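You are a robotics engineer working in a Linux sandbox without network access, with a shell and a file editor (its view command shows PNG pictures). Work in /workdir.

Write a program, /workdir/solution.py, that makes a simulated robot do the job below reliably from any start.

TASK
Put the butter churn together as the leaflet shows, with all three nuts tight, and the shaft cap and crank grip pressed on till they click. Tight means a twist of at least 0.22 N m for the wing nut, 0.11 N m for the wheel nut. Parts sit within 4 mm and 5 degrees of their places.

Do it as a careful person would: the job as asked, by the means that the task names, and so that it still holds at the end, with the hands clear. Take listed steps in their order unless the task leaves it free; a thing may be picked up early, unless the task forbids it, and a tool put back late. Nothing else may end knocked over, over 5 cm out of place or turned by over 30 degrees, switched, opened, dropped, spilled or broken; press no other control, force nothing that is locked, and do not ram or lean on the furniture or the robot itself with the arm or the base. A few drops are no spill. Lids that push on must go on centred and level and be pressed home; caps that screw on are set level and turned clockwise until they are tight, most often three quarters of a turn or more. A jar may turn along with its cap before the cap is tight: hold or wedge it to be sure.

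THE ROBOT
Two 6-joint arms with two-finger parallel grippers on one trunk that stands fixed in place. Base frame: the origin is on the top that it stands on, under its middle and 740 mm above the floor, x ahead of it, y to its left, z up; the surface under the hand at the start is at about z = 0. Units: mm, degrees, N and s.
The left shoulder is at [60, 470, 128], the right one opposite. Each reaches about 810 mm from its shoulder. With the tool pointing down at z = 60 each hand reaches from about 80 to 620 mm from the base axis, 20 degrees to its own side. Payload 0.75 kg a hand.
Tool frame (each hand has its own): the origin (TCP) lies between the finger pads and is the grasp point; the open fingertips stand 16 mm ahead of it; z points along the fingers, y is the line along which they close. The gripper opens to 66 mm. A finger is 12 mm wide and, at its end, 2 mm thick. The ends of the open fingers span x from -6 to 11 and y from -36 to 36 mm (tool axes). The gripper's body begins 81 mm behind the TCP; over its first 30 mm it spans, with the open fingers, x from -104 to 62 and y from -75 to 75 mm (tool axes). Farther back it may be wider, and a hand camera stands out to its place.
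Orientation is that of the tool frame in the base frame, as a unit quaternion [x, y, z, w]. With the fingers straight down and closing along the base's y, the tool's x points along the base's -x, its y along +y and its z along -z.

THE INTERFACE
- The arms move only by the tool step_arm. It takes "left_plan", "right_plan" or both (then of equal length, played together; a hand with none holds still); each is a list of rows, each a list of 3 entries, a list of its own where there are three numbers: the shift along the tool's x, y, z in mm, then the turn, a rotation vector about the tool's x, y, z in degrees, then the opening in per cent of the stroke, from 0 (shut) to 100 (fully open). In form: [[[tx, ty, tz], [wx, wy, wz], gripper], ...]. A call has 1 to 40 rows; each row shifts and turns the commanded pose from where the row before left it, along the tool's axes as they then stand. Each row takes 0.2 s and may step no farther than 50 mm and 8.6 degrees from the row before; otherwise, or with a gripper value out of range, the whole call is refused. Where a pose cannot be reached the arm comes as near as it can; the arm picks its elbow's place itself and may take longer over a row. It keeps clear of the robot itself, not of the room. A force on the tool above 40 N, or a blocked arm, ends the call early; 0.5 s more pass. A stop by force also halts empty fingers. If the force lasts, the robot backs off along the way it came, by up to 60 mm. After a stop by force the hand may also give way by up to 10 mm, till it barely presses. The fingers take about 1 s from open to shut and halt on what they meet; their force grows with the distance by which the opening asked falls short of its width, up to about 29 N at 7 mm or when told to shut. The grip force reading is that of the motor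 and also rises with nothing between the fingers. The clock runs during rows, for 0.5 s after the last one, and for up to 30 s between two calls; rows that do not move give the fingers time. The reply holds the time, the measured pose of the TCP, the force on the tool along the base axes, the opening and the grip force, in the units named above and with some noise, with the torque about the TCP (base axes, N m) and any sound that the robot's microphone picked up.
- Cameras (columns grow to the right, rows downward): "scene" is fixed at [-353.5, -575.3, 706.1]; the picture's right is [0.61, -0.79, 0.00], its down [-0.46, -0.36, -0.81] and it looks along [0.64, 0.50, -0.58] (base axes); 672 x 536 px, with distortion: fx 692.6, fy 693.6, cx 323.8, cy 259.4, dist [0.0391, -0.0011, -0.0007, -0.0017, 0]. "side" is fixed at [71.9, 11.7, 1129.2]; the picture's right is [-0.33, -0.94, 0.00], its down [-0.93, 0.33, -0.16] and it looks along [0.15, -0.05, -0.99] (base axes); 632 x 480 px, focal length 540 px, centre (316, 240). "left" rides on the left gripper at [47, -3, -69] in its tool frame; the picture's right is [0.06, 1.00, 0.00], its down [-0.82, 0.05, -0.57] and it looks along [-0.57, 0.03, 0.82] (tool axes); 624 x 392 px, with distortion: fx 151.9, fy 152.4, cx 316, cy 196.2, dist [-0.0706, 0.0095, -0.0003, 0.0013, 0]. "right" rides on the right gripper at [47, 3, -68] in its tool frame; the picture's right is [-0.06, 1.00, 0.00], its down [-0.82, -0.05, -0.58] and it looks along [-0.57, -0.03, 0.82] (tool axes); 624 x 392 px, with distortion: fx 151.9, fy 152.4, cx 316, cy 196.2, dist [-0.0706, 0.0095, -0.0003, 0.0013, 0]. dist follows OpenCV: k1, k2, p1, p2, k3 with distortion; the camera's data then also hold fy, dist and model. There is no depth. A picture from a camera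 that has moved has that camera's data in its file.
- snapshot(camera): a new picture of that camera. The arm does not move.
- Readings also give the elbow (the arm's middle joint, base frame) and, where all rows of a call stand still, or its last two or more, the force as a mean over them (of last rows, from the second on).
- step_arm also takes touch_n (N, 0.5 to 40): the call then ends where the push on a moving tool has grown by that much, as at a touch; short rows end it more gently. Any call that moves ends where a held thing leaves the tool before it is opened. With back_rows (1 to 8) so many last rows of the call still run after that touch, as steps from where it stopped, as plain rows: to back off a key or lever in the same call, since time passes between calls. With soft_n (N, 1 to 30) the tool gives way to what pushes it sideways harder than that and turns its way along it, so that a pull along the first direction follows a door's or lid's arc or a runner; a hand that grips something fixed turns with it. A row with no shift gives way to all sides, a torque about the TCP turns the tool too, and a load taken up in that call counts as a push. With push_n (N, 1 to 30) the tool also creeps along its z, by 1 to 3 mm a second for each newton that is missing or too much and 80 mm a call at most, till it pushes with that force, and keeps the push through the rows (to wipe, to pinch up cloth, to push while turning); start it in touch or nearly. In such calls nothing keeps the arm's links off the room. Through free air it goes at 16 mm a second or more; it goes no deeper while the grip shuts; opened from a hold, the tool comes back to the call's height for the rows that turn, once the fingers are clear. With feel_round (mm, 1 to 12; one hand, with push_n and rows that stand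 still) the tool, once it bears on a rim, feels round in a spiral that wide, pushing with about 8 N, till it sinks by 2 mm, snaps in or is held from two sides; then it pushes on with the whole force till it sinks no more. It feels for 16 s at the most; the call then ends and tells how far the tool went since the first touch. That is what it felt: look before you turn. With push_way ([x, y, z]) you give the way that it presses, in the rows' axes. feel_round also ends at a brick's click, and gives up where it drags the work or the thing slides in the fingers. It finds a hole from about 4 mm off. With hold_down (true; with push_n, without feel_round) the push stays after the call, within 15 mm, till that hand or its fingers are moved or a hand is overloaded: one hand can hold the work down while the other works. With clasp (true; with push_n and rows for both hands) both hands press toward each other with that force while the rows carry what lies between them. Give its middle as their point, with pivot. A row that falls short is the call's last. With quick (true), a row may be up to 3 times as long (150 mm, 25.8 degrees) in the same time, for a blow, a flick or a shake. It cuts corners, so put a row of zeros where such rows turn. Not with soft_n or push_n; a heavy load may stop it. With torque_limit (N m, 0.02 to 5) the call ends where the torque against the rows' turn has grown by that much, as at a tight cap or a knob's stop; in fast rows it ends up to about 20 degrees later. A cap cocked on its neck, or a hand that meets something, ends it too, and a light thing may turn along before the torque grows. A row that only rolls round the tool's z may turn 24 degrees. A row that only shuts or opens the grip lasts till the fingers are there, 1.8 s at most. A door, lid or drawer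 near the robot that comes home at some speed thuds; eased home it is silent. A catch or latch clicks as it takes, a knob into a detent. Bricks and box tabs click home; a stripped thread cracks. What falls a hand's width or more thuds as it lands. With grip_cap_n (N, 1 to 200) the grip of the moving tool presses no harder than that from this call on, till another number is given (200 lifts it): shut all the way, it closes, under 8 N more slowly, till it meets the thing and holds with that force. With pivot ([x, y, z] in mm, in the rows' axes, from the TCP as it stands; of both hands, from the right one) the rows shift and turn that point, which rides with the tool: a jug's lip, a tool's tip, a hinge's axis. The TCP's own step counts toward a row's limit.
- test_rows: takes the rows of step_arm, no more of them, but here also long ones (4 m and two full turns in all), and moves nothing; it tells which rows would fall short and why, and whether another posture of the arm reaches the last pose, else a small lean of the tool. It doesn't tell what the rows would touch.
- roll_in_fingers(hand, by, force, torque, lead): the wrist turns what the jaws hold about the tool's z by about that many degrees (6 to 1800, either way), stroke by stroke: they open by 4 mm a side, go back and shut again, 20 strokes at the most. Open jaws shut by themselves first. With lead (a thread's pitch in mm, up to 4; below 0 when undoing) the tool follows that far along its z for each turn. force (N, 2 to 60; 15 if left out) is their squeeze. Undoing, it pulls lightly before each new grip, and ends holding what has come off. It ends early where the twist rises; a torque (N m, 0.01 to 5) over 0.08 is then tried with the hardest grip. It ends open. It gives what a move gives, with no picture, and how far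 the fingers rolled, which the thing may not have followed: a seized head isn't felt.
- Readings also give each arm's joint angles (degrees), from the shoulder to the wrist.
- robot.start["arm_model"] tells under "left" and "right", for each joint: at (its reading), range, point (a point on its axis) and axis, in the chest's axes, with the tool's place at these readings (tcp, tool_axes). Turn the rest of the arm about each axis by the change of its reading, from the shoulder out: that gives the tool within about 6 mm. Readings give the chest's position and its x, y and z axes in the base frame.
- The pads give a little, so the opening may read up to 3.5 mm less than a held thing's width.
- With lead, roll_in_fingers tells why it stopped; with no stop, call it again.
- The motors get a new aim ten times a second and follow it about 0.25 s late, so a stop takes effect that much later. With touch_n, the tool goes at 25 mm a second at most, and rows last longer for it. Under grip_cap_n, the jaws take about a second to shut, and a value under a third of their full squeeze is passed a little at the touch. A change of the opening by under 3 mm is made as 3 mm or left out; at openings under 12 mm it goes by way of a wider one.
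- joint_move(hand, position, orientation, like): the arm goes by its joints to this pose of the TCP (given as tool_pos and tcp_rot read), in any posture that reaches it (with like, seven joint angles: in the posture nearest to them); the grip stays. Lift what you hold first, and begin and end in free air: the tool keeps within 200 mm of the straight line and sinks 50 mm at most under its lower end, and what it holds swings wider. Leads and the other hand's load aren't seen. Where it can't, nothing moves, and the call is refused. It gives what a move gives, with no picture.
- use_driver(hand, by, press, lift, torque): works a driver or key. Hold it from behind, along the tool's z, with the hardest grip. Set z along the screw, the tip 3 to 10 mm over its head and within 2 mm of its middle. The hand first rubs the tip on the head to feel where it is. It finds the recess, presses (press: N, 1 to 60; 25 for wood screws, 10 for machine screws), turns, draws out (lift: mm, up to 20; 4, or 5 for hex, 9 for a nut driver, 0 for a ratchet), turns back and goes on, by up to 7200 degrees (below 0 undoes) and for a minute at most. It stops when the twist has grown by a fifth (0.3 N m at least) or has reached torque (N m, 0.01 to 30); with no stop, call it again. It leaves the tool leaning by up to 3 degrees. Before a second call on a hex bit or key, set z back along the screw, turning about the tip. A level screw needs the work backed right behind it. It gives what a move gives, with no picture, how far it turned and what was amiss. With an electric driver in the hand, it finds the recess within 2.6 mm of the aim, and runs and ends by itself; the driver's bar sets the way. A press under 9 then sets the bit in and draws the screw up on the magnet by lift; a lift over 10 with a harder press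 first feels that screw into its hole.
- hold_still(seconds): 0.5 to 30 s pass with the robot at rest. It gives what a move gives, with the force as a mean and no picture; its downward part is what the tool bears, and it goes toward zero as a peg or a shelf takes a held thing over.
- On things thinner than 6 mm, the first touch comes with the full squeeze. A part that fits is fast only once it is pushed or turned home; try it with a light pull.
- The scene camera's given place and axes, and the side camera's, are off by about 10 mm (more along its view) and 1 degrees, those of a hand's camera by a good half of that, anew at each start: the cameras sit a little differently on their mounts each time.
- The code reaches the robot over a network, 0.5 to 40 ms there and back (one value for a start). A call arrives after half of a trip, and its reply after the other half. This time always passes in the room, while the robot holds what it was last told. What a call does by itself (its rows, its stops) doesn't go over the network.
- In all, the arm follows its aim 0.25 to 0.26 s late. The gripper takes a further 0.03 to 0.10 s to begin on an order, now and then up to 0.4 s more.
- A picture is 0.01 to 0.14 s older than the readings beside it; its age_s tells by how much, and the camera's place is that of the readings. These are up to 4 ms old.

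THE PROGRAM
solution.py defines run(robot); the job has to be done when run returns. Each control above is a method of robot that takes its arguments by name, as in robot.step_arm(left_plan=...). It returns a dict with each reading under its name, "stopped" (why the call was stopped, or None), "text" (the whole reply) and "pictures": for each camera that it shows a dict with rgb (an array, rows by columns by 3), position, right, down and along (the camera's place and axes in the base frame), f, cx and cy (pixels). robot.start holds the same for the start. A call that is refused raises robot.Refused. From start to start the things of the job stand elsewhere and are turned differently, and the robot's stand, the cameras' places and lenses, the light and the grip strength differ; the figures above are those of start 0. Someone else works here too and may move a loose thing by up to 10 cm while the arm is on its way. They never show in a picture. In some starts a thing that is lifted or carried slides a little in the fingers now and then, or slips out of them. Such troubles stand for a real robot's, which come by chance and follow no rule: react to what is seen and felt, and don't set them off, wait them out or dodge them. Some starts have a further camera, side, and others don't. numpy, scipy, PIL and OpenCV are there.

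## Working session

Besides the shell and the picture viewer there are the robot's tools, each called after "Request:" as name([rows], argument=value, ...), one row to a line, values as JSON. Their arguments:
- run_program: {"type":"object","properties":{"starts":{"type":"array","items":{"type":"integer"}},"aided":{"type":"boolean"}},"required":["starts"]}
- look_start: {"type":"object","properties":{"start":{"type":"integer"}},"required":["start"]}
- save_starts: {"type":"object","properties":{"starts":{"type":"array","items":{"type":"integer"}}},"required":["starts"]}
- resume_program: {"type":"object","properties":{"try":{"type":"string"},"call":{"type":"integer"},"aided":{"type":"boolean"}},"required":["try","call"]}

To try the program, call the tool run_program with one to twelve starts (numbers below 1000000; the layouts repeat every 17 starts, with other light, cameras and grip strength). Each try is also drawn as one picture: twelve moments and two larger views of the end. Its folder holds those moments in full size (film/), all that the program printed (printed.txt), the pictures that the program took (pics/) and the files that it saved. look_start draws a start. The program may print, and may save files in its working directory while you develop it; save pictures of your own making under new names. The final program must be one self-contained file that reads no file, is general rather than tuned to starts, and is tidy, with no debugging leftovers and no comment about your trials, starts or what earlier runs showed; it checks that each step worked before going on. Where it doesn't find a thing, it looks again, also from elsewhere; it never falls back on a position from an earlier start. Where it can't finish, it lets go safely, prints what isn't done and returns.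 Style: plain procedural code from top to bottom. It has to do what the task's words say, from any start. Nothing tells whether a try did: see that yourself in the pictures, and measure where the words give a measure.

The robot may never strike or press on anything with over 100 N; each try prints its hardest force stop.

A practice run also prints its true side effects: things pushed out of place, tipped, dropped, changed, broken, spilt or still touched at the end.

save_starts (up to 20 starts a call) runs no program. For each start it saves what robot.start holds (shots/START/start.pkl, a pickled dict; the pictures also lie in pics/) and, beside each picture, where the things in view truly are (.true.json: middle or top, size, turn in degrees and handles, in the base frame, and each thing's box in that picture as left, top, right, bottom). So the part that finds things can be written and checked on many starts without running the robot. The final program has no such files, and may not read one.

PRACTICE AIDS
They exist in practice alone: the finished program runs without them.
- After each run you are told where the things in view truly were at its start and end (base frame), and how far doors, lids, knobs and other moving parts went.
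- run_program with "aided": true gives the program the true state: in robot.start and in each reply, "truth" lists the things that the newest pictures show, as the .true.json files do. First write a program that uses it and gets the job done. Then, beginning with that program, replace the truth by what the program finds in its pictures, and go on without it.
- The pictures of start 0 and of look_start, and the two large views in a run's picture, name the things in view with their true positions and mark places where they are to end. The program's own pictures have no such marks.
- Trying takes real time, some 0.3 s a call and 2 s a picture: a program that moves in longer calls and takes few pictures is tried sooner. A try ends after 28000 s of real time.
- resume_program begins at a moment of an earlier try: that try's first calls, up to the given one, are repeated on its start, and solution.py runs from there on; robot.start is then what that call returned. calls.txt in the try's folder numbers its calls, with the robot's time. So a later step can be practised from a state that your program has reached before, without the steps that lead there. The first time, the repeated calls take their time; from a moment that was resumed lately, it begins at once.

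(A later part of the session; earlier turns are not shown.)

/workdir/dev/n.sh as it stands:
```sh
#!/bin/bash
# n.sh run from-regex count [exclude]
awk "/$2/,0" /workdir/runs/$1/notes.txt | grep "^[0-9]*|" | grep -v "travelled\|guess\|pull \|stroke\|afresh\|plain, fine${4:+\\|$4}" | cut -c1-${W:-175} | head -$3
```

```bash
cd /workdir; cat src/l_base.py src/m_steps.py; cat dev/log.py dev/off.py
```

```text
# ---------------------------------------------------------------- making room, and drawing the base within reach

WORK_REACH = 465, 500, 515  # how far from a shoulder the hand can stand upright over the shaft, the axle and a stud
TRAIL = 110  # the base swings in behind the stud that it is drawn by, like a trailer of this length


def overreach(p, axes, arm):
    """By how much a base with this pose stands too far from an arm."""
    axle = p + AXLE * np.sign(axes[0, 1]) * axes[:, 1]
    stud = p + STUD * np.sign(axes[:, 0] @ (p - arm.shoulder)) * axes[:, 0]
    return (norm((np.array([p, axle, stud]) - arm.shoulder)[:, :2]) - WORK_REACH).max()


def drawn(p, axes, arm, length):
    """The poses (place, axes, stud) through which the base goes while its nearer stud is drawn toward a shoulder."""
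    side = np.sign(axes[:, 0] @ (arm.shoulder - p))
    stud, poses = p + side * STUD * axes[:, 0], []
    way = polar(1, bearing(arm.shoulder - stud))
    for _ in range(int(length / 10)):
        axes = rot_z(10 / TRAIL * np.cross(side * axes[:, 0], way)[2] / DEG) @ axes
        stud = stud + 10 * way
        poses.append((stud - side * STUD * axes[:, 0], axes, stud))
    return poses


def in_the_way(base, poses):
    """The things that the base, or the hand on its stud, would come too near on this way, and by how much."""
    others = [(part, footprint(part)) for part in world.parts if part.found and part is not base and part.name != "shaft"]
    others.append((None, np.vstack([TRUNK[TRUNK[:, 2] < 150], world.leaflet_balls[world.leaflet_balls[:, 2] < 60]]) * [1, 1, 0, 1]))
    near = []
    for part, balls in others:
        gaps = np.array([(box_gap((balls[:, :3] - p) @ axes, (-95, -65, -99), (95, 65, 99)) - balls[:, 3]).min()
                         for p, axes, _ in [(base.p, base.axes, None)] + poses])
        lack = (np.minimum(gaps[0] - 1, 10 + 0.5 * np.arange(len(gaps))) - gaps).max()
        if part and part.name == "holder":
            lack = max([lack] + [60 - norm(stud - part.p) for _, _, stud in poses])
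        if lack > 0:
            near.append((part, lack))
    return near


def shaft_pitch(p):
    """How far the hand that takes the shaft must lean to bring it over this place."""
    arm = nearest_arm(named("shaft").p)
    out = bearing(p - arm.shoulder)
    return next((pitch for pitch in range(0, 45, 5) if within_reach(arm, at_height(p, 280), facing(out, pitch), 594)), 200)


def plan_drawing(base):
    """The arm that is to work on the churn, the next pull (arm, length), the base's way, and the parts in that way."""
    plans = []
    for worker, helper in (world.arms, world.arms[::-1]):
        for first in (0, 30, 60, 90, 120):
            poses = drawn(base.p, base.axes, helper, first)
            p, axes = poses[-1][:2] if poses else (base.p, base.axes)
            if first or overreach(p, axes, worker) > 10:
                onward = drawn(p, axes, worker, 400)
                poses += onward[:1 + sum(overreach(*pose[:2], worker) > 0 for pose in onward)]
            near = in_the_way(base, poses)
            cost = sum(1 + 0.5 * lack if part is None or part.name == "holder" else 1.5 if part.name == "jar" else 1 for part, lack in near)
            cost += len(poses) / 15 + 0.7 * (first > 0) + shaft_pitch(poses[-1][0] if poses else p) / 14
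            cost -= 0.5 * (worker is world.worker)
            plans.append((cost, len(plans), worker, (helper, first) if first else (worker, 10 * len(poses)), poses,
                          [part for part, _ in near if part and part.name != "holder"]))
    note('plans', [(plan[2].name, round(plan[0], 1), plan[3][1], len(plan[4]), [part.name for part in plan[5]]) for plan in sorted(plans)[:4]])
    return min(plans)[2:]


def pull_base(arm, base, length):
    """Draws the base toward the arm's shoulder by its nearer stud."""
    stud = min((base.p + base.axes @ [side * STUD, 0, 85] for side in (1, -1)), key=lambda p: norm(p - arm.shoulder))
    out, balls = bearing(stud - arm.shoulder), things(but=base)
    poses = [(strain_of_pose(arm, stud - PAD * axes[:, 0], axes, 100, 30, balls, 5), pitch, turn, axes)
             for pitch in range(0, 45, 10) for turn in range(-90, 91, 30) for axes in [facing(out + turn, pitch)]]
    poses = [(cost + 0.5 * pitch + 0.1 * abs(turn), turn, pitch, axes) for cost, pitch, turn, axes in poses if cost is not None]
    if not poses:
        raise Trouble("the base cannot be taken hold of")
    axes = min(poses)[3]
    grip = stud - PAD * axes[:, 0]
    make_way(arm)
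    set_fingers(arm, 30)
    travel(arm, grip + 100 * UP, axes)
    if refit(base, [look(arm)], 2) < 0.25:
        raise Trouble("the base is not where it was")
    settle(arm, grip + 90 * UP, axes, 1.5, tries=2)
    move_to(arm, grip)
    set_fingers(arm, 0)
    start, poses = arm.p, drawn(base.p, base.axes, arm, length + 40)
    for _ in range(length // 15 + 4 if arm.opening > 2 else 0):
        left = length - norm((arm.p - start)[:2])
        if left < 5 or shift(arm, polar(-min(left, 25), out) + (start[2] - arm.p[2]) * UP, step=5):
            break
        note('pull', arm.p - start, arm.force)
    relax(arm)
    set_fingers(arm, 30)
    base.p, base.axes, _ = poses[np.clip(int(norm((arm.p - start)[:2]) / 10 - 0.5), 0, len(poses) - 1)]
    move_to(arm, arm.p + 95 * UP)
    views = look_round(arm, base.p + 30 * UP, 260, (60, 72), (0,))
    expected = base.p, bearing(base.axes[:, 0])
    base.found = refit(base, views, 9) > 0.3
    note('pulled', base.found, base.p - expected[0], bearing(base.axes[:, 0]) - expected[1], seen('base'))


def place_base():
    """Draws the base to where one arm can work on it from above, clearing its way first."""
    base = named("base")
    for _ in range(16):
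        examine(base)
        world.worker, (arm, length), poses, blocking = plan_drawing(base)
        if not poses:
            return
        way = [np.array([np.r_[p + axes @ [x, 0, 0], 85] for p, axes, _ in poses for x in (-45, 45)] + [np.r_[poses[-1][0], 135]])]
        while blocking:
            cleared = next((part for part in blocking if clear_away(part, way)), None)
            if cleared is None:
                break
            blocking = [part for part in blocking if part is not cleared]
        pull_base(arm, base, length if length < 110 else 80)
    raise Trouble("the base cannot be brought within reach")


def clear_round_churn():
    """Moves away the parts that no hand could get at once the churn stands."""
    base = named("base")
    stand_ins = [Record(**{**vars(named(name)), "p": base.p + z * UP, "axes": rot_z(lid_yaw()), "found": True})
                 for name, z in (("jar", 10), ("lid", 125))]
    stand_ins.append(Record(**{**vars(named("wheel")), "p": stand_ins[1].p + stand_ins[1].axes @ [0, AXLE, 26]}))
    for part in sorted(world.parts, key=lambda part: -norm(part.p - base.p)):
        if part.name in GRIPS and part.name not in ("jar", "shaft") and norm(part.p - base.p) < 220:
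            others = [other for other in world.parts if other.name in ("base", "holder") or other is part]
            everything, world.parts = world.parts, others + stand_ins
            cramped = not can_be_taken(part)
            world.parts = everything
            if cramped:
                note('cramped', part.name)
                clear_away(part, [np.array([np.r_[base.p, 140]])])


# ---------------------------------------------------------------- the steps of the leaflet

ORDER = ("jar", "shaft", "paddle", "paddle", "seal", "lid", "wing nut", "wing nut", "cork", "pinion", "cap", "spacer",
         "wheel", "wheel nut", "grip")
URGES = {"cap": 2, "grip": 2, "wheel": 3, "wing nut": 9, "wheel nut": 9}


def follow_shaft(views):
    """Brings the shaft's lean and turn up to date. The lid holds it upright; a paddle shows its turn best."""
    shaft, lid, paddle = named("shaft"), named("lid"), named("paddle")
    if lid.fitted:
        shaft.p, yaw = at_height(lid.p, shaft.p[2]), bearing(shaft.axes[:, 0])
        _, axes, support = fit(views, world.shapes["shaft's top"], shaft.p, rot_z(yaw), [0.6, 0.6, 0, 0, 0, 40])
        turn = wrap(bearing(axes[:, 0]) - yaw, 90) * (support > 0.25)
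        shaft.axes = rot_z(yaw + (turn if abs(turn) > 14 else 0.4 * turn))
    else:
        shaft.p, shaft.axes, support = fit(views, shaft.shape, shaft.p, shaft.axes,
                                           [0.7, 0.7, 0, 0.7, 0.7, 2 if paddle.fitted else 30], neighbours(shaft))
    note('shaft', shaft.p - named("base").p, shaft.axes[:, 2], bearing(shaft.axes[:, 0]), '%.2f' % support, seen('shaft'))


def look_at_churn(part):
    """Looks at the churn round a part's place and brings the poses of all fitted parts up to date; gives the views."""
    base, shaft, lid, pinion, wheel = (named(name) for name in ("base", "shaft", "lid", "pinion", "wheel"))
    arm = world.worker
    make_way(arm)
    if part.name == "jar":
        views = look_round(arm, base.p + 60 * UP, 200, (52, 65), (-45, 45))
    else:
        target = at_height((base.p + seat_of(part).p) / 2, 160 if lid.fitted else 130)
        views = look_round(arm, target, 105 if lid.fitted else 120, (32, 45), (-70, 0, 70))
    host = lid if lid.fitted else base
    p, axes = host.p, host.axes
    support = refit(host, views, 3)
    if support < 0.3:
        support = refit(host, views, 10)
    note('churn', host.name, len(views), host.p - p, rot_vector(host.axes @ axes.T)[2], '%.2f' % support)
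    if support < 0.25:
        host.p, host.axes = p, axes
        if not named("jar").fitted:
            place_base()
        raise Trouble("the churn is not where it was")
    for other in world.parts:
        if other.fitted and other is not host:
            other.p, other.axes = host.p + host.axes @ axes.T @ (other.p - p), host.axes @ axes.T @ other.axes
    if shaft.fitted and norm((pinion.p - base.p)[:2]) > 30:
        follow_shaft(views)
    if pinion.fitted and not wheel.fitted:
        _, pinion.axes, support = fit(views, pinion.shape, pinion.p, pinion.axes, [0.7, 0.7, 0, 0, 0, 14], neighbours(pinion))
        note('pinion', bearing(pinion.axes[:, 0]), '%.2f' % support, seen('pinion'))
    if wheel.fitted and norm((named("grip").p - base.p)[:2]) > 90:
        _, wheel.axes, support = fit(views, wheel.shape, wheel.p, wheel.axes, [0.7, 0.7, 0, 0, 0, 5], neighbours(wheel))
        find_pin(wheel, views)
        note('wheel', bearing(wheel.axes[:, 0]), '%.2f' % support, seen('wheel'))
    return views


def is_seated(part):
    """Looks at a part that was let go on the churn; tells whether it sits in its place, and keeps its pose if not."""
    let_go_at, part.found = part.p[2], False
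    views = look_at_churn(part)
    seat = seat_of(part)
    shape = world.shapes["wheel nut from afar"] if part.name == "wheel nut" else part.shape
    yaw, above = bearing(part.axes[:, 0]), max(let_go_at - seat.p[2], 6)
    turn = {"lid": 2, "wheel": 6, "paddle": 14, "pinion": 14, "shaft": 30, "wing nut": 45}.get(part.name, 0)
    others = neighbours(Record(p=seat.p, stands_for=part))
    home = fit(views, shape, seat.p, rot_z(yaw), [1.5, 1.5, 0.7, 1, 1, turn], others)
    high = fit(views, shape, seat.p + (above / 2 + 2) * UP, rot_z(yaw), [2, 2, above / 3, 4, 4, turn], others)
    part.p, part.axes, support = high if high[2] > home[2] + 0.04 else home
    off, tilt = part.p - seat.p, np.arccos(min(part.axes[2, 2], 1)) / DEG
    note('seated?', part.name, 'home', home[0] - seat.p, '%.2f' % home[2], 'high', high[0] - seat.p, '%.2f' % high[2], 'tilt %.1f' % tilt, seen(part.name))
    part.found = support > 0.15
    if not part.found:
        raise Trouble("the %s is not on the churn" % part.name)
    seated = norm(off[:2]) < 3.5 and off[2] < 2.2 and tilt < 4
    if seated:
        part.p = at_height(part.p, seat.p[2])
    if seated and part.name != "shaft":
        part.axes = rot_z(bearing(part.axes[:, 0]))
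    if seated and part.name == "paddle":
        shaft = named("shaft")
        shaft.axes = rot_z(wrap(bearing(part.axes[:, 0]) - bearing(shaft.axes[:, 0]), 90)) @ shaft.axes
    return seated


def tighten(nut, arm=None):
    arm, world.churn_seen = arm or reach_for_nut(nut), False
    tight = screw(arm, nut, 360 * (nut.p[2] - nut.floor + 3) / THREADS[nut.name][0])
    leave_nut(arm, nut)
    if not tight:
        raise Trouble("the %s does not become tight" % nut.name)


def screw_on(arm, nut, seat):
    """Screws a nut down that is held on its thread. The first wing nut stops short, so that it does not lever the lid up."""
    nut.p, nut.axes, nut.floor = at_height(nut.p, min(nut.p[2], seat.p[2] + 7)), rot_z(bearing(nut.axes[:, 0])), seat.p[2]
    arm = arm or reach_for_nut(nut)
    arm.held = None
    if nut.name == "wing nut" and nut.slot == 0:
        screw(arm, nut, 360 * max(nut.p[2] - nut.floor - 0.4, 0.5) / THREADS[nut.name][0])
        leave_nut(arm, nut)
    else:
        tighten(nut, arm)


def is_started(part, seat):
    """Whether a part is on its stud, axle or shaft, or in its hole, already."""
    return part.found and upright(part) and norm((part.p - seat.p)[:2]) < 4 and seat.p[2] - 3 < part.p[2] < seat.mouth[2] + 1


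def fit_part(part):
    """One try at a step of the leaflet. A part that is half way on is urged on a few times, and then taken off again."""
    if not world.churn_seen:
        look_at_churn(part)
    world.churn_seen = False
    seat, arm = seat_of(part), None
    if not is_started(part, seat):
        arm, part.urged, part.clicks = fetch(part, seat), 0, world.clicks
        put_on(arm, part, seat)
        if part.name not in NUTS:
            let_go(arm)
    elif part.urged < URGES.get(part.name, 1):
        part.urged += 1
    else:
        fetch(part, seat)
        raise Trouble("the %s has to be put on anew" % part.name)
    if part.name in NUTS:
        screw_on(arm, part, seat)
    elif part.name in ("cork", "cap", "grip"):
        part.p, part.axes = at_height(part.p, max(part.p[2], seat.p[2])), np.eye(3)
        if part.name == "cork" or world.clicks == part.clicks:
            press(part, 24 if arm else 36)
    elif part.name == "wheel" and not arm:
        rock_wheel(part)
    if not is_seated(part):
        raise Trouble("the %s does not sit in its place" % part.name)
    if part.name in ("cap", "grip") and world.clicks == part.clicks:
        raise Trouble("the %s has not clicked" % part.name)
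    part.fitted = world.churn_seen = True


def keep_trying(action, *arguments):
    """Does a step, and starts it again from where things are when something goes amiss."""
    for left in range(9, -1, -1):
        try:
            for arm in world.arms:
                if arm.held:
                    put_back(arm)
            return action(*arguments)
        except Trouble as trouble:
            note('TROUBLE', trouble)
            if not left:
                raise
            print("Trying again:", trouble)


def make_parts():
    world.shapes, world.worker, world.churn_seen = make_shapes(), None, False
    world.parts = [Record(name=name, slot=slot, shape=world.shapes[name], p=np.zeros(3), axes=np.eye(3), found=False,
                          fitted=False, looked_at=[], urged=0, clicks=0, in_holder=name == "shaft")
                   for name in list(COLOURS) + ["shaft"] for slot in range(max(ORDER.count(name), 1))]


def prepare():
    place_base()
    clear_round_churn()
    named("base").fitted = True


def steps():
    """The job as a list of what is to be done: its name, the function and its arguments."""
    todo = [("finding the parts", survey), ("placing the base", prepare)]
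    for n, name in enumerate(ORDER):
        part = named(name, ORDER[:n].count(name))
        todo.append(("the " + name, fit_part, part))
        if name == "wing nut" and part.slot == 1:
            todo.append(("tightening the first wing nut", tighten, named(name)))
    return todo
import pickle,time as _time,zlib,base64,traceback
LOG=[]; CALLS=[0]; SNAPS=[0]; T0=_time.time()
np.set_printoptions(precision=2,suppress=True,linewidth=200)
class Spy:
    def __init__(s,r): s.r=r; s.start=r.start; s.Refused=r.Refused
    def __getattr__(s,n):
        f=getattr(s.r,n)
        def g(**k):
            CALLS[0]+=1; SNAPS[0]+=n=='snapshot'; return f(**k)
        return g
def keep(tag,**k):
    k['tag']=tag; k['call']=CALLS[0]; k['reply']={a:b for a,b in world.reply.items() if a!='pictures'}; LOG.append(k)
def packview(v):
    d={a:(b.name if a=='arm' else b) for a,b in vars(v).items() if a in('arm','q','matrix','dist','opening')}
    d['snap']=getattr(v,'snap',None); d['errors']=v.arm.errors.copy(); return d
def keepview(tag,v,**k): keep(tag,view=packview(v),errors=v.arm.errors.copy(),**k)
def dump(): pickle.dump(dict(log=LOG,snaps=SNAPS[0],arms=[{k:v for k,v in vars(a).items() if k!='held'} for a in world.arms]),open('log.pkl','wb'))
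def checkpoint(tag):
    shapes=[(p,p.shape) for p in world.parts]
    for p in world.parts: p.shape=None
    d={k:v for k,v in vars(world).items() if k not in('robot','shapes','views')}; d['reply']={a:b for a,b in world.reply.items() if a!='pictures'}
    pickle.dump((CALLS[0],d),open('cp_%s.pkl'%tag,'wb'))
    for p,s in shapes: p.shape=s
    note('[cp %s call %d clock %.0f real %.0f]'%(tag,CALLS[0],world.reply['clock'],_time.time()-T0))
def restore(robot):
    CALLS[0],d=pickle.loads(zlib.decompress(base64.b64decode(STATE))); vars(world).update(d); world.robot=Spy(robot)
    world.shapes=make_shapes(); world.views=[]
    for p in world.parts: p.shape=world.shapes[p.name]
NAMES={'churn base':'base','churn jar':'jar','churn shaft':'shaft','churn paddle':'paddle','seal ring':'seal','churn lid':'lid','small pinion':'pinion','spacer bush':'spacer','crank wheel':'wheel','cork stopper':'cork','wing nut':'wing nut','shaft cap':'cap','wheel nut':'wheel nut','crank grip':'grip'}
def truth(name=None):
    out=[]
    for c in ('side',):
        try: out+=[t for t in world.robot.snapshot(camera=c).get('truth') or [] if t not in out]
        except Exception: pass
    return [(NAMES.get(t['name']),t['centre'],t['yaw'],t['tilt'],t['foot_top_z']) for t in out if name is None or NAMES.get(t['name'])==name]
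def truth_parts():
    world.shapes=make_shapes(); world.parts=[]
    for t in world.robot.start['truth']:
        if t['name'] not in NAMES: continue
        n=NAMES[t['name']]; c=np.array(t['centre'],float); A=rot_z(t['yaw']); p=at_height(c,4 if n=='shaft' else 0)
        if n=='wing nut': A=A@rot_x(90); p=c-A@[0,0,10]
        if n=='grip': A=A@rot_z(180)@rot_y(86); p=c-A@[0,0,24]
        if n=='lid': p=p-A@[0,3.5,0]
        world.parts.append(Record(name=n,found=True,p=p,axes=A,shape=world.shapes[n]))
        if n=='shaft': world.parts.append(Record(name='holder',found=True,p=at_height(p,0),axes=np.eye(3),shape=world.shapes['holder']))
    x0=[p for p in world.parts if p.name=='shaft'][0].p[0]+110
    world.leaflet_balls=np.vstack([rod((x0+0.5*z+10,-220,z),(x0+0.5*z+10,280,z),20) for z in range(0,301,25)])
def P(name,k=0): return [p for p in world.parts if p.name==name][k]
def dev_calibrate():
    L,R=world.arms; rng=np.random.default_rng(0); V=[]
    park=lambda a:travel(a,at_height(a.shoulder+polar(250,0),260),facing(0))
    for a in world.arms: reset_aim(a)
    park(R)
    for a in world.arms:
        s=1 if a is L else -1
        for k in range(16):
            for _ in range(200):
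                az=-s*rng.uniform(-5,75); p=at_height(a.shoulder+polar(rng.uniform(260,520),az),rng.uniform(130,260))
                ax=rot_z(az)@rot_x(rng.uniform(-20,20)*(k%3==0))@rot_z(-az)@facing(az*.5+rng.uniform(-90,90),rng.uniform(-15,15)*(k%2))
                if within_reach(a,p,ax) and clearance(a,joints_for(a,p,ax),obstacles(a))>35: break
            travel(a,p,ax); v=look(a); find_table(v); V.append(v); keepview('cal',v,aim=a.aim)
        park(a)
    print(calibrate(V,((16,1),(10,2),(4,4))),L.errors,R.errors)

_look=look
TRUTH={}
def look(arm):
    r=world.robot.snapshot(camera=arm.name); v=make_view(arm,r["pictures"][arm.name]); v.snap=SNAPS[0]
    new={}
    for t in r.get('truth') or []: new.setdefault(NAMES.get(t['name']),[]).append(t)
    for k,ts in new.items(): TRUTH[k]=(SNAPS[0],ts)
    return v
def seen(name):
    if name not in TRUTH: return '<no truth>'
    n,ts=TRUTH[name]; out=[]; b=TRUTH.get('base',(0,[None]))[1][0]
    for t in ts:
        c=np.array(t['centre'],float); rel=b and name!='base' and t['foot_top_z'][0]>8
        if rel: c=(c-b['centre'])@rot_z(b['yaw'])
        out.append('%s(%.0f,%.0f) z%s y%s t%s'%('rel' if rel else 'at',c[0],c[1],t['foot_top_z'][0],t['yaw'],t['tilt']))
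    return '<%s%s>'%('; '.join(out),'' if n==SNAPS[0] else ' old%d'%(SNAPS[0]-n))
_find_parts=find_parts
def find_parts(views,wanted):
    for v in views: keepview('find',v)
    return _find_parts(views,wanted)
_fit=fit
def fit(views,shape,p,axes,spread,others=(),pivot=None,basis=np.eye(3),search=True):
    r=_fit(views,shape,p,axes,spread,others,pivot,basis,search)
    LOG.append(dict(tag='fit',call=CALLS[0],name=[k for k,s in world.shapes.items() if s is shape][0],views=[packview(v) for v in views],p0=p,axes0=axes,spread=spread,pivot=pivot,basis=basis,others=[(o.name,o.p,o.axes) for o in others],out=r))
    if VERBOSE: print('   fit#%d %s n%d'%(sum(e['tag']=='fit' for e in LOG)-1,LOG[-1]['name'],len(views)),r[0],'d',r[0]-p,rot_vector(r[1]@axes.T),'s %.2f'%r[2])
    return r
VERBOSE=False
NOTES=open('notes.txt','w')
def note(*a): print('%d|%d'%(CALLS[0],SNAPS[0]),*[round(float(x),2) if isinstance(x,(float,np.floating)) else x for x in a],file=NOTES,flush=True)
def M(arm): return np.array(world.reply[arm.name+'_moment'])
def heard(): return [l for l in world.reply['text'].split('\n') if any(w in l.lower() for w in('sound','hear','click','crack','microph'))]
_restore=restore
def restore(robot):
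    _restore(robot)
    for p in world.parts:
        for k,v in dict(urged=0,clicks=0).items(): vars(p).setdefault(k,v)
_take_readings=take_readings
def take_readings(reply):
    _take_readings(reply)
    for l in reply['text'].split('\n'):
        if l.startswith('heard'): note('HEARD',l)
"offline loader: exec the src files into this namespace"
import glob,pickle,sys,time,json
sys.path.insert(0,'/workdir/dev')
from mont import mont
for _f in sorted(glob.glob('/workdir/src/[a-y]_*.py')): exec(compile(open(_f).read(),_f,'exec'))
np.set_printoptions(precision=2,suppress=True,linewidth=200)
def start(s): return pickle.load(open(f'/workdir/shots/{s}/start.pkl','rb'))
def boot(s): set_up(Record(start=start(s)))
def armof(h): return world.arms[HANDS.index(h)]
def load(path):
    d=pickle.load(open(f'/workdir/runs/{path}/log.pkl','rb')); set_up(Record(start=d['start']))
    for e in d['log']:
        if 'view' in e:
            v=Record(**e['view']); v.arm=armof(v.arm); v.arm.errors=e['errors']; place_camera(v); e['v']=v
    return d
def virt(v,c,half=30,n=300,up=UP):
    "virtual pinhole view looking at c; +-half mm at c"
    d=np.array(c,float)-v.eye; d/=norm(d)
    if abs(d@up)>0.97: up=-v.frame[:,1]*-1
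    r=np.cross(d,up); r/=norm(r); dn=np.cross(d,r)
    g=np.linspace(-half,half,n); P=c+g[None,:,None]*r+g[:,None,None]*dn
    uv=project(v,P).astype('f4'); im=cv2.remap(v.rgb,uv,None,cv2.INTER_CUBIC)
    def to(X):
        X=np.array(X,float)-v.eye; t=norm(np.array(c)-v.eye)/(X@d)
        return np.stack([(X@r*t+half)/(2*half)*(n-1),(X@dn*t+half)/(2*half)*(n-1)],-1)
    return im,to
def gam(im,g=0.75): return (255*(im/255.)**g).astype('u1')
def overlay(v,items,c,half,n=300,g=0.75):
    im,to=virt(v,c,half,n); im=gam(im,g).copy()
    for shape,p,axes in items:
        P,W=seen_edges(v,shape,p,axes)
        for u in to(P@axes.T+p):
            if 0<=u[0]<n-1 and 0<=u[1]<n-1: im[int(u[1]+.5),int(u[0]+.5)]=(0,255,255); im[int(u[1]+.5)-1,int(u[0]+.5)]=(0,0,255)
    return im
NAMES={'churn base':'base','churn jar':'jar','churn shaft':'shaft','churn paddle':'paddle','seal ring':'seal','churn lid':'lid','small pinion':'pinion','spacer bush':'spacer','crank wheel':'wheel','cork stopper':'cork','wing nut':'wing nut','shaft cap':'cap','wheel nut':'wheel nut','crank grip':'grip'}

import cv2 as _cv
def loadrun(prefix):
    f=sorted(glob.glob(f'/workdir/runs/{prefix}*/log.pkl'))[0]; d=pickle.load(open(f,'rb')); d['dir']=f[:-8]
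    world.arms=[Record(**a) for a in d['arms']]; world.shapes=make_shapes()
    d['pics']=sorted(glob.glob(d['dir']+'/pics/*.png'),key=lambda n:int(n.split('/')[-1].split('_')[0]))[-d['snaps']:]
    d['fits']=[e for e in d['log'] if e['tag']=='fit']
    return d
def unpack(d,v):
    v=Record(**v); v.arm=armof(v.arm); place_camera(v,v.errors); f=d['pics'][v.snap-1]; assert v.arm.name in f,f
    v.rgb=_cv.imread(f)[...,::-1].copy(); return v
def showfit(d,k,half=None,n=330,maxv=4,at=None):
    e=d['fits'][k]; s=world.shapes[e['name']]; p,A,sc=e['out']; c=p+A@np.array(at if at is not None else [0,0,(s.height-10)/2],float)
    if at is None and len(s.edges): c=p+A@((s.edges[:,:3].max(0)+s.edges[:,:3].min(0))/2)
    out=[]
    for v in e['views'][:maxv]:
        im=overlay(unpack(d,v),[(s,p,A)],c,half or 1.3*max(s.radius,np.ptp(s.edges[:,2])/2),n); _cv.putText(im,'%d %s %.2f'%(k,e['name'],sc),(3,12),0,.45,(255,255,0)); out.append(im)
    return out
def runviews(prefix,tags=None):
    d=loadrun(prefix); out=[]
    for e in d['log']:
        if 'view' in e and (tags is None or e['tag'] in tags):
            v=unpack(d,e['view']); v.tag=e['tag']; out.append(v)
    return d,out

QUIET=[False]
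def note(*a):
    if not QUIET[0]: print('  ',*a)
def seen(n): return ''
def cp(prefix,tag):
    "load a checkpoint into world"
    f=glob.glob(f'/workdir/runs/{prefix}*/cp_{tag}.pkl')[0]; n,d=pickle.load(open(f,'rb')); vars(world).update(d); world.shapes=make_shapes()
    for p in world.parts: p.shape=world.shapes[p.name]
```

```bash
cd /workdir; dev/n.sh 040_start41 "===== 3" 120 "hover\|plans\|  -\?[0-9]"
```

```text
322|114 ===== 3 the shaft clock 617 cpu 48
336|118 at grasp [-0.24 -1.29 -0.22] 0.57 opening 6.6 7
352|121 hold shaft [ 9.71 -1.88 -0.95] [0.78 3.92 0.4 ] 0.44
374|125 TROUBLE the shaft is not on the churn
393|134 Traceback (most recent call last):
```

```bash
cd /workdir; sed -n '/===== 3/,$p' runs/040_start41/notes.txt | grep -v travelled | cut -c1-220 | head -50; echo; for s in 42 43; do echo "#### $s"; grep -n "=====\|TROUBLE" runs/040_start$s/notes.txt | cut -c1-150 | head -50; done
```

```text
322|114 ===== 3 the shaft clock 617 cpu 48
326|116 examine shaft 2 [451.8  229.88   4.  ] [0.01 0.   1.  ] 1.14 0.53 <at(450,230) z4.0 y-90.0 t0>
329|117 hover shaft left 0 0.54
336|118 at grasp [-0.24 -1.29 -0.22] 0.57 opening 6.6 7
338|119 hold shaft [-2.8   0.48  0.11] [-0.13 -2.03  0.77] 0.58
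341|120 hold shaft [ 8.49 -1.1  -0.19] [0.43 3.11 1.07] 0.51
347|120 gauge [-0.37  0.12  0.  ] miss [-1.71 -0.64  1.66] <rel(-3,-1) z48.0 y-120.0 t1>
348|120 entered [ 0.01 -3.65 -0.8 ] [ 2.  -3.7 12.2]
352|121 hold shaft [ 9.71 -1.88 -0.95] [0.78 3.92 0.4 ] 0.44
352|121   slid? [10.27 -2.32 -2.08] [ 2.73  4.63 10.91] 0.53 <rel(-4,-3) z51.0 y-119.0 t0>
357|122 hold shaft [10.07 -3.24 -1.58] [ 1.35  3.69 -0.31] 0.44
357|122   slid? [-14.7    2.77   0.41] [-2.37 -6.57 -6.43] 0.48 <rel(-8,-5) z48.0 y-123.0 t5>
363|122 gauge [-0.48  0.29  0.  ] miss [-1.18 -0.49 -0.36] <rel(-8,-5) z48.0 y-123.0 t5>
364|122 entered [-1.78 -0.44 -6.79] [ 0.8 -0.9  1.9]
365|122 down [-1.12 -1.5  -1.44] [ 0.4 -0.1  4.2]
374|125 churn base 3 [-0.31  0.77  0.  ] -0.13 0.48
374|125 seated? shaft home [0.21 2.04 0.28] -0.00 high [-0.97  1.36  3.28] -0.01 tilt 0.8 <rel(3,4) z13.0 y-129.0 t41>
374|125 TROUBLE the shaft is not on the churn
380|128 churn base 3 [ 0.01 -0.24  0.  ] 0.09 0.48
393|134 Traceback (most recent call last):
  File "solution.py", line 2488, in run
    else: keep_trying(*job)
          ~~~~~~~~~~~^^^^^^
  File "solution.py", line 2342, in keep_trying
    return action(*arguments)
  File "solution.py", line 2311, in fit_part
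    arm, part.urged, part.clicks = fetch(part, seat), 0, world.clicks
                                   ~~~~~^^^^^^^^^^^^
  File "solution.py", line 1414, in fetch
    examine(part)
    ~~~~~~~^^^^^^
  File "solution.py", line 2005, in examine
    search([holder])
    ~~~~~~^^^^^^^^^^
  File "solution.py", line 1961, in search
    find_parts(views, wanted)
    ~~~~~~~~~~^^^^^^^^^^^^^^^
  File "solution.py", line 2455, in find_parts
    return _find_parts(views,wanted)
  File "solution.py", line 1930, in find_parts
    guesses, proven = [guess for rest in rests for guess in candidates(part, *rest, top, 8)], []
                                                            ~~~~~~~~~~^^^^^^^^^^^^^^^^^^^^^
  File "solution.py", line 1887, in candidates
    like = likeness(top, COLOURS[part.name]) * (1 - likeness(top, BARE_TABLE)) * free_cells()
                         ~~~~~~~^^^^^^^^^^^
KeyError: 'shaft'


#### 42
1:0|0 ===== 0 finding the parts clock 0 cpu 0
39:86|38 ===== 1 placing the base clock 156 cpu 28
122:218|73 TROUBLE the wing nut has slipped out of the fingers
148:260|88 ===== 2 the jar clock 486 cpu 42
156:279|95 TROUBLE no clear way for the right arm
171:308|105 TROUBLE no clear way for the right arm
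186:337|115 TROUBLE no clear way for the right arm
201:365|125 TROUBLE no clear way for the right arm
216:395|135 TROUBLE no clear way for the right arm
231:424|145 TROUBLE no clear way for the right arm
246:452|155 TROUBLE no clear way for the right arm
261:481|165 TROUBLE no clear way for the right arm
276:510|175 TROUBLE no clear way for the right arm
291:540|185 TROUBLE no clear way for the right arm
#### 43
1:0|0 ===== 0 finding the parts clock 0 cpu 0
51:163|74 ===== 1 placing the base clock 359 cpu 32
78:223|97 TROUBLE the cork has slid in the fingers
109:279|113 ===== 2 the jar clock 553 cpu 42
125:315|123 ===== 3 the shaft clock 614 cpu 44
139:351|132 ===== 4 the paddle clock 677 cpu 47
154:382|141 ===== 5 the paddle clock 738 cpu 50
169:417|150 ===== 6 the seal clock 801 cpu 52
184:452|159 ===== 7 the lid clock 864 cpu 56
202:492|169 ===== 8 the wing nut clock 940 cpu 59
209:507|173 TROUBLE the fingers have not got hold of the wing nut
218:530|180 TROUBLE the fingers have not got hold of the wing nut
227:554|187 TROUBLE the fingers have not got hold of the wing nut
236:577|194 TROUBLE the fingers have not got hold of the wing nut
245:599|201 TROUBLE the fingers have not got hold of the wing nut
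254:622|208 TROUBLE the fingers have not got hold of the wing nut
263:644|215 TROUBLE the fingers have not got hold of the wing nut
272:665|222 TROUBLE the fingers have not got hold of the wing nut
304:688|230 TROUBLE the wing nut has slipped out of the fingers
315:725|243 TROUBLE the fingers have not got hold of the wing nut
```

```bash
cd /workdir; sed -n '/===== 2/,$p' runs/040_start42/notes.txt | cut -c1-200 | head -30; sed -n '112,126p' runs/040_start42/notes.txt | cut -c1-200;  echo; sed -n '/===== 8/,$p' runs/040_start43/notes.txt | cut -c1-200 | head -22; sed -n '64,82p' runs/040_start43/notes.txt | cut -c1-200
```

```text
260|88 ===== 2 the jar clock 486 cpu 42
264|90 churn base 2 [-0.06  0.17  0.  ] -0.01 0.67
265|90 travelled left [-0.32  0.18  0.49  0.25 -0.47 -0.3 ]
269|92 examine jar 2 [ 277.36 -360.04    0.  ] [0. 0. 1.] -80.0 0.40 <at(282,-360) z0.0 y103.0 t0>
271|92 travelled right [-0.46 -0.19  0.4  -0.03 -0.26 -0.55]
272|93 hover jar right 0 0.37
277|94 at grasp [-0.12 -1.12  0.54] 0.34 opening 3.1 3
279|95 hold jar [-1.63  0.55  0.29] [-0.24 -0.96  0.02] 0.34
279|95 TROUBLE no clear way for the right arm
280|96 hold jar [-0.02 -0.01  0.1 ] [-0.02 -0.01 -0.  ] 0.34
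280|96 put back jar [ 280. -360.    0.]
281|96 travelled right [ 0.04  0.33  0.12  0.32  0.11 -0.16]
282|97 hold jar [-0.04  0.02  0.06] [ 0.02 -0.03  0.01] 0.36
284|97 set down [-0.94  0.1  -0.56] [-0.8  1.7  4.5]
288|98 rests [ 277.56 -358.95    0.  ] 0.38 <at(282,-360) z0.0 y103.0 t0>
289|98 travelled right [ 0.21 -0.15 -0.02 -0.27  0.27  0.26]
293|100 churn base 2 [0.13 1.07 0.  ] -0.53 0.66
294|100 travelled left [ 0.21 -0.14  0.54 -0.21 -0.63  0.53]
298|102 examine jar 2 [ 277.38 -360.11    0.  ] [0. 0. 1.] -80.0 0.37 <at(282,-360) z0.0 y103.0 t0>
300|102 travelled right [ 0.05  0.25 -0.08 -0.04  0.15  0.33]
301|103 hover jar right 0 0.36
306|104 at grasp [ 1.42 -0.81  1.04] 0.35 opening 3.1 3
308|105 hold jar [-0.66  1.26  0.43] [-0.48 -0.73  0.5 ] 0.35
308|105 TROUBLE no clear way for the right arm
309|106 hold jar [-0.01  0.11  0.04] [ 0.01 -0.03  0.04] 0.35
309|106 put back jar [ 280. -360.    0.]
310|106 travelled right [0.24 0.05 0.4  0.04 0.08 0.38]
311|107 hold jar [ 0.04  0.04 -0.  ] [0.04 0.04 0.  ] 0.35
313|107 set down [-0.84  0.38 -0.31] [-0.5  2.9  4.3]
317|108 rests [ 278.44 -359.22    0.  ] 0.38 <at(283,-360) z0.0 y103.0 t0>
right_contact_force: [5.7, 9.2, 0.6]
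right_moment: [-0.12, -0.01, 0.02]
right_opening: 0.0
right_grip_force: 13.8
right_joint angles: [57.8, 54.2, 0.0, 41.6, -11.6, 64.0, 55.7]
right_elbow: [207.9, -235.0, 255.0]
right joints allow a turn about the tool's z of: [120.0, -230.0]
chest position: [-0.0, -0.0, 128.1]
chest axes: [[1.0, 0.0, 0.0], [0.0, 1.0, 0.0], [0.0, 0.0, 1.0]]
stopped in row 9 (right hand): the held thing left the tool; the commanded pose is now the measured one
218|73 TROUBLE the wing nut has slipped out of the fingers
219|73 travelled right [-1.47 -1.17  0.34  1.52 -0.08 -1.37]
224|75 examine base 2 [271.56  72.74   0.  ] [0. 0. 1.] 111.46 0.63 <at(273,74) z0.0 y-68.0 t0>
224|75 plans [('left', -0.5, 0, 0, []), ('left', 0.6, 30, 6, []), ('left', 1.0, 60, 12, []), ('left', 2.3, 90, 17, ['grip'])]
224|75 cramped wing nut

492|169 ===== 8 the wing nut clock 940 cpu 59
496|171 examine wing nut 2 [ 83.21 118.3    7.82] [ 0.02  1.   -0.  ] 178.78 0.62 <at(82,128) z-6.0 y-180.0 t90; at(511,-425) z0.0 y8.0 t90>
496|171 shift wing nut left -30 0 [ 83.21 118.3    7.82] -> [ 80.   120.     1.86] [ 0.24 -0.06  0.97]
498|171 travelled left [-1.04  0.37  0.48 -0.96 -1.13 -0.01]
499|172 hover wing nut left -30 0.65
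503|172 STOPPED left stopped in row 2 (left hand): the force on the tool passed its limit at 48 N (the readings are from after the stop); the commanded pose is now the measured one [ 85.95 143.63  23.
505|173 at grasp [ 4.08  0.35 -5.16] 0.68 opening 0.0 36
507|173 TROUBLE the fingers have not got hold of the wing nut
515|176 churn lid 3 [-0.17  0.23  0.  ] -0.1 0.62
515|176 shaft [ 0.25 -0.71 17.  ] [0. 0. 1.] -42.14 0.43 <rel(2,-2) z17.0 y-133.0 t0>
519|178 examine wing nut 2 [ 81.11 116.57   7.82] [-0.08  1.   -0.  ] -175.73 0.64 <at(79,126) z-6.0 y-174.0 t90; at(511,-425) z0.0 y8.0 t90>
519|178 shift wing nut left -30 0 [ 81.11 116.57   7.82] -> [ 80.   120.     1.87] [ 0.24 -0.06  0.97]
521|178 travelled left [ 0.05  0.04  0.16 -0.27 -0.01  0.52]
522|179 hover wing nut left -30 0.67
526|179 STOPPED left stopped in row 2 (left hand): the force on the tool passed its limit at 57 N (the readings are from after the stop); the commanded pose is now the measured one [ 81.9  142.39  22.
528|180 at grasp [ 2.88  1.12 -4.64] 0.68 opening 0.0 36
530|180 TROUBLE the fingers have not got hold of the wing nut
538|183 churn lid 3 [-0.07 -0.17  0.  ] 0.05 0.61
538|183 shaft [ 0.25 -0.71 17.  ] [0. 0. 1.] -41.34 0.43 <rel(2,-2) z17.0 y-133.0 t0>
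542|185 examine wing nut 2 [ 79.54 114.96   7.83] [-0.14  0.99 -0.01] -172.21 0.63 <at(77,125) z-6.0 y-170.0 t90; at(511,-425) z0.0 y8.0 t90>
542|185 shift wing nut left -30 0 [ 79.54 114.96   7.83] -> [ 80.   120.     1.87] [ 0.24 -0.06  0.97]
544|185 travelled left [-0.11 -0.05 -0.13  1.12  0.07 -1.29]
199|89 hold jar [ 0.36 -0.5   0.67] [ 0.49 -0.06 -0.42] 0.43
200|89 travelled left [ 0.42  0.79  0.62 -0.09 -0.01  0.04]
201|90 hold jar [-0.1   0.33  0.1 ] [-0.16 -0.03  0.05] 0.45
203|90 set down [-1.35 -0.09  0.4 ] [-0.3  0.   2.3]
207|91 rests [417.22 299.79   0.  ] 0.47 <at(416,300) z0.0 y-3.0 t0>
211|93 examine cork 2 [222.37 173.39   0.  ] [0. 0. 1.] 0.0 0.77 <at(221,174) z0.0 y16.0 t0>
211|93 shift cork left 0 0 [222.37 173.39   0.  ] -> [120. 200.   0.] [0. 0. 1.]
213|93 travelled left [-0.14  0.03  0.53 -0.02 -0.28 -0.08]
214|94 hover cork left 0 0.79
219|95 at grasp [-1.29 -0.9  -0.28] 0.79 opening 24.0 26
221|96 hold cork [-0.33  1.17  0.11] [-0.07 -0.23 -0.  ] 0.7
222|96 travelled left [-0.13 -0.15  0.58  0.01 -0.68 -0.56]
223|97 hold cork [-0.17 -0.03  0.1 ] [0.22 0.32 0.  ] 0.6
223|97   slid? [-4.12  0.03 -2.59] [  0.13 -18.99   0.03] 0.78 <rel(-177,-223) z28.0 y-4.0 t0>
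223|97 TROUBLE the cork has slid in the fingers
224|98 hold cork [-0.13  0.   -0.07] [ 0.07 -0.59  0.  ] 0.79
224|98 put back cork [120. 200.   0.]
225|98 travelled left [ 0.12  0.11  0.18  0.09 -0.15 -0.26]
226|99 hold cork [-0.   -0.01 -0.07] [-0.   -0.17 -0.  ] 0.74
```

```bash
cd /workdir; grep -h "hold shaft\|at grasp.* 7$\|examine shaft\|seated? shaft" runs/040_start*/notes.txt runs/039*/notes.txt runs/038*/notes.txt | cut -c1-170
```

```text
271|93 examine shaft 2 [400.64 236.38   4.  ] [-0.  0.  1.] 1.3 0.58 <at(400,230) z4.0 y-90.0 t0>
281|95 at grasp [-1.16 -1.66  0.26] 0.67 opening 6.5 7
283|96 hold shaft [-2.68  1.17 -0.  ] [ 0.02 -1.12  0.52] 0.61
286|97 hold shaft [-0.51 -0.17 -0.02] [ 0.1  -0.13 -0.  ] 0.57
301|100 seated? shaft home [-0.42  0.69  0.35] 0.31 high [0.72 1.31 3.85] 0.31 tilt 0.5 <rel(0,1) z17.0 y-133.0 t0>
238|98 examine shaft 2 [124.28  93.09   4.  ] [ 0. -0.  1.] 45.27 0.45 <at(120,92) z4.0 y-45.0 t0>
248|100 at grasp [ 4.19 -0.68 -1.11] 0.53 opening 6.6 7
250|101 hold shaft [-0.03  1.9   0.15] [-0.23 -0.24 -0.32] 0.52
253|102 hold shaft [ 0.03 -0.63  0.02] [ 0.37 -0.02 -0.08] 0.37
265|105 seated? shaft home [ 0.   -0.25  0.53] 0.40 high [ 0.03 -0.41  3.2 ] 0.37 tilt 0.2 <rel(-1,0) z17.0 y-55.0 t0>
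199|68 examine shaft 2 [404.85 227.8    4.  ] [0. 0. 1.] 0.62 0.50 <at(400,230) z4.0 y-90.0 t0>
207|70 at grasp [-0.86 -1.42  1.01] 0.51 opening 6.6 7
209|71 hold shaft [ 2.4  -0.34 -0.1 ] [0.69 1.32 0.39] 0.29
210|72 hold shaft [0.   0.47 0.01] [-0.07  0.01 -0.14] 0.46
163|59 examine shaft 2 [355.06 180.73   4.  ] [-0.  0.  1.] 0.24 0.51 <at(350,180) z4.0 y-90.0 t0>
173|61 at grasp [-0.07 -0.47  1.74] 0.59 opening 6.6 7
175|62 hold shaft [-4.69  0.8  -0.08] [ 0.27 -2.13  0.45] 0.62
178|63 hold shaft [ 2.46 -0.02  0.09] [0.   0.96 0.03] 0.47
192|66 seated? shaft home [ 0.05 -0.2   0.29] 0.24 high [0.22 0.38 1.85] 0.24 tilt 0.4 <rel(24,-25) z30.0 y-101.0 t24>
173|63 examine shaft 2 [395.43 236.92   4.  ] [-0.  0.  1.] 1.4 0.49 <at(400,230) z4.0 y-90.0 t0>
183|65 at grasp [ 0.65 -2.05  2.46] 0.55 opening 6.6 7
185|66 hold shaft [-3.43  1.34 -0.04] [-0.2  -1.65  0.69] 0.5
189|67 hold shaft [ 2.21 -0.68  0.06] [ 0.31  0.87 -0.25] 0.47
203|70 seated? shaft home [-0.97 -1.66  0.21] 0.29 high [-0.58 -1.1   4.66] 0.25 tilt 0.2 <rel(2,1) z17.0 y-107.0 t0>
326|116 examine shaft 2 [451.8  229.88   4.  ] [0.01 0.   1.  ] 1.14 0.53 <at(450,230) z4.0 y-90.0 t0>
336|118 at grasp [-0.24 -1.29 -0.22] 0.57 opening 6.6 7
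338|119 hold shaft [-2.8   0.48  0.11] [-0.13 -2.03  0.77] 0.58
341|120 hold shaft [ 8.49 -1.1  -0.19] [0.43 3.11 1.07] 0.51
352|121 hold shaft [ 9.71 -1.88 -0.95] [0.78 3.92 0.4 ] 0.44
357|122 hold shaft [10.07 -3.24 -1.58] [ 1.35  3.69 -0.31] 0.44
374|125 seated? shaft home [0.21 2.04 0.28] -0.00 high [-0.97  1.36  3.28] -0.01 tilt 0.8 <rel(3,4) z13.0 y-129.0 t41>
319|125 examine shaft 2 [451.14 179.63   4.  ] [0. 0. 1.] 0.75 0.56 <at(450,180) z4.0 y-90.0 t0>
328|127 at grasp [-0.43 -0.12 -0.47] 0.57 opening 6.6 7
330|128 hold shaft [-5.85  0.28 -0.04] [ 0.8  -2.64  0.59] 0.54
334|129 hold shaft [-0.45  0.34 -0.01] [-0.16 -0.16 -0.07] 0.46
351|132 seated? shaft home [0.5  0.34 0.01] 0.41 high [0.81 0.6  3.  ] 0.38 tilt 0.4 <rel(1,-1) z17.0 y-122.0 t0>
219|80 examine shaft 2 [401.05 236.1    4.  ] [ 0. -0.  1.] 3.89 0.58 <at(400,230) z4.0 y-90.0 t0>
227|82 at grasp [-0.3  -0.33  0.4 ] 0.58 opening 6.7 7
229|83 hold shaft [(array([-2.88,  0.18,  0.02]), array([ 0.44, -1.76,  0.68]), 0.56)]
233|84 hold shaft [(array([ 2.19, -0.02,  0.02]), array([-0.  ,  0.77,  0.93]), 0.52)]
250|87 seated? shaft home [ 0.33 -1.03  0.86] 0.41 high [ 0.32 -0.97  5.25] 0.37 tilt 0.2 <rel(1,1) z17.0 y-105.0 t0>
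194|70 examine shaft 2 [451.97 180.31   4.  ] [-0.  0.  1.] 4.12 0.54 <at(450,180) z4.0 y-90.0 t0>
204|72 at grasp [-0.7  -0.6   2.15] 0.60 opening 6.8 7
206|73 hold shaft [(array([-4.06,  0.49, -0.03]), array([ 0.27, -2.01, -0.  ]), 0.58)]
209|74 hold shaft [(array([ 1.95, -0.07,  0.04]), array([ 0.06,  0.8 , -0.32]), 0.59)]
226|77 seated? shaft home [-0.4  -0.31  0.66] 0.43 high [-0.46 -0.2   1.74] 0.43 tilt 0.2 <rel(-1,1) z17.0 y-106.0 t0>
218|89 examine shaft 2 [123.66  93.12   4.  ] [0. 0. 1.] -37.77 0.45 <at(120,92) z4.0 y-45.0 t0>
228|91 at grasp [ 1.61 -1.34  0.28] 0.52 opening 6.6 7
230|92 hold shaft [(array([-2.13,  1.79,  0.34]), array([ 0.41, -0.71,  1.07]), 0.5)]
234|93 hold shaft [(array([ 0.08, -0.76, -0.09]), array([0.73, 0.16, 1.12]), 0.36), (array([-0.45, -0.77,  0.68]), array([ 1.44, -0.95,  4.08]), 0.4)]
243|94 hold shaft [(array([-0.31,  0.02, -0.01]), array([ 0.4 , -0.05,  1.52]), 0.38), (array([-0.66,  0.03,  0.76]), array([ 0.93, -1.09,  3.81]), 0.38)]
256|97 seated? shaft home [-1.29 -0.59  0.14] 0.34 high [-1.2  -0.64  6.84] 0.36 tilt 1.2 <rel(1,-1) z17.0 y-55.0 t0>
```

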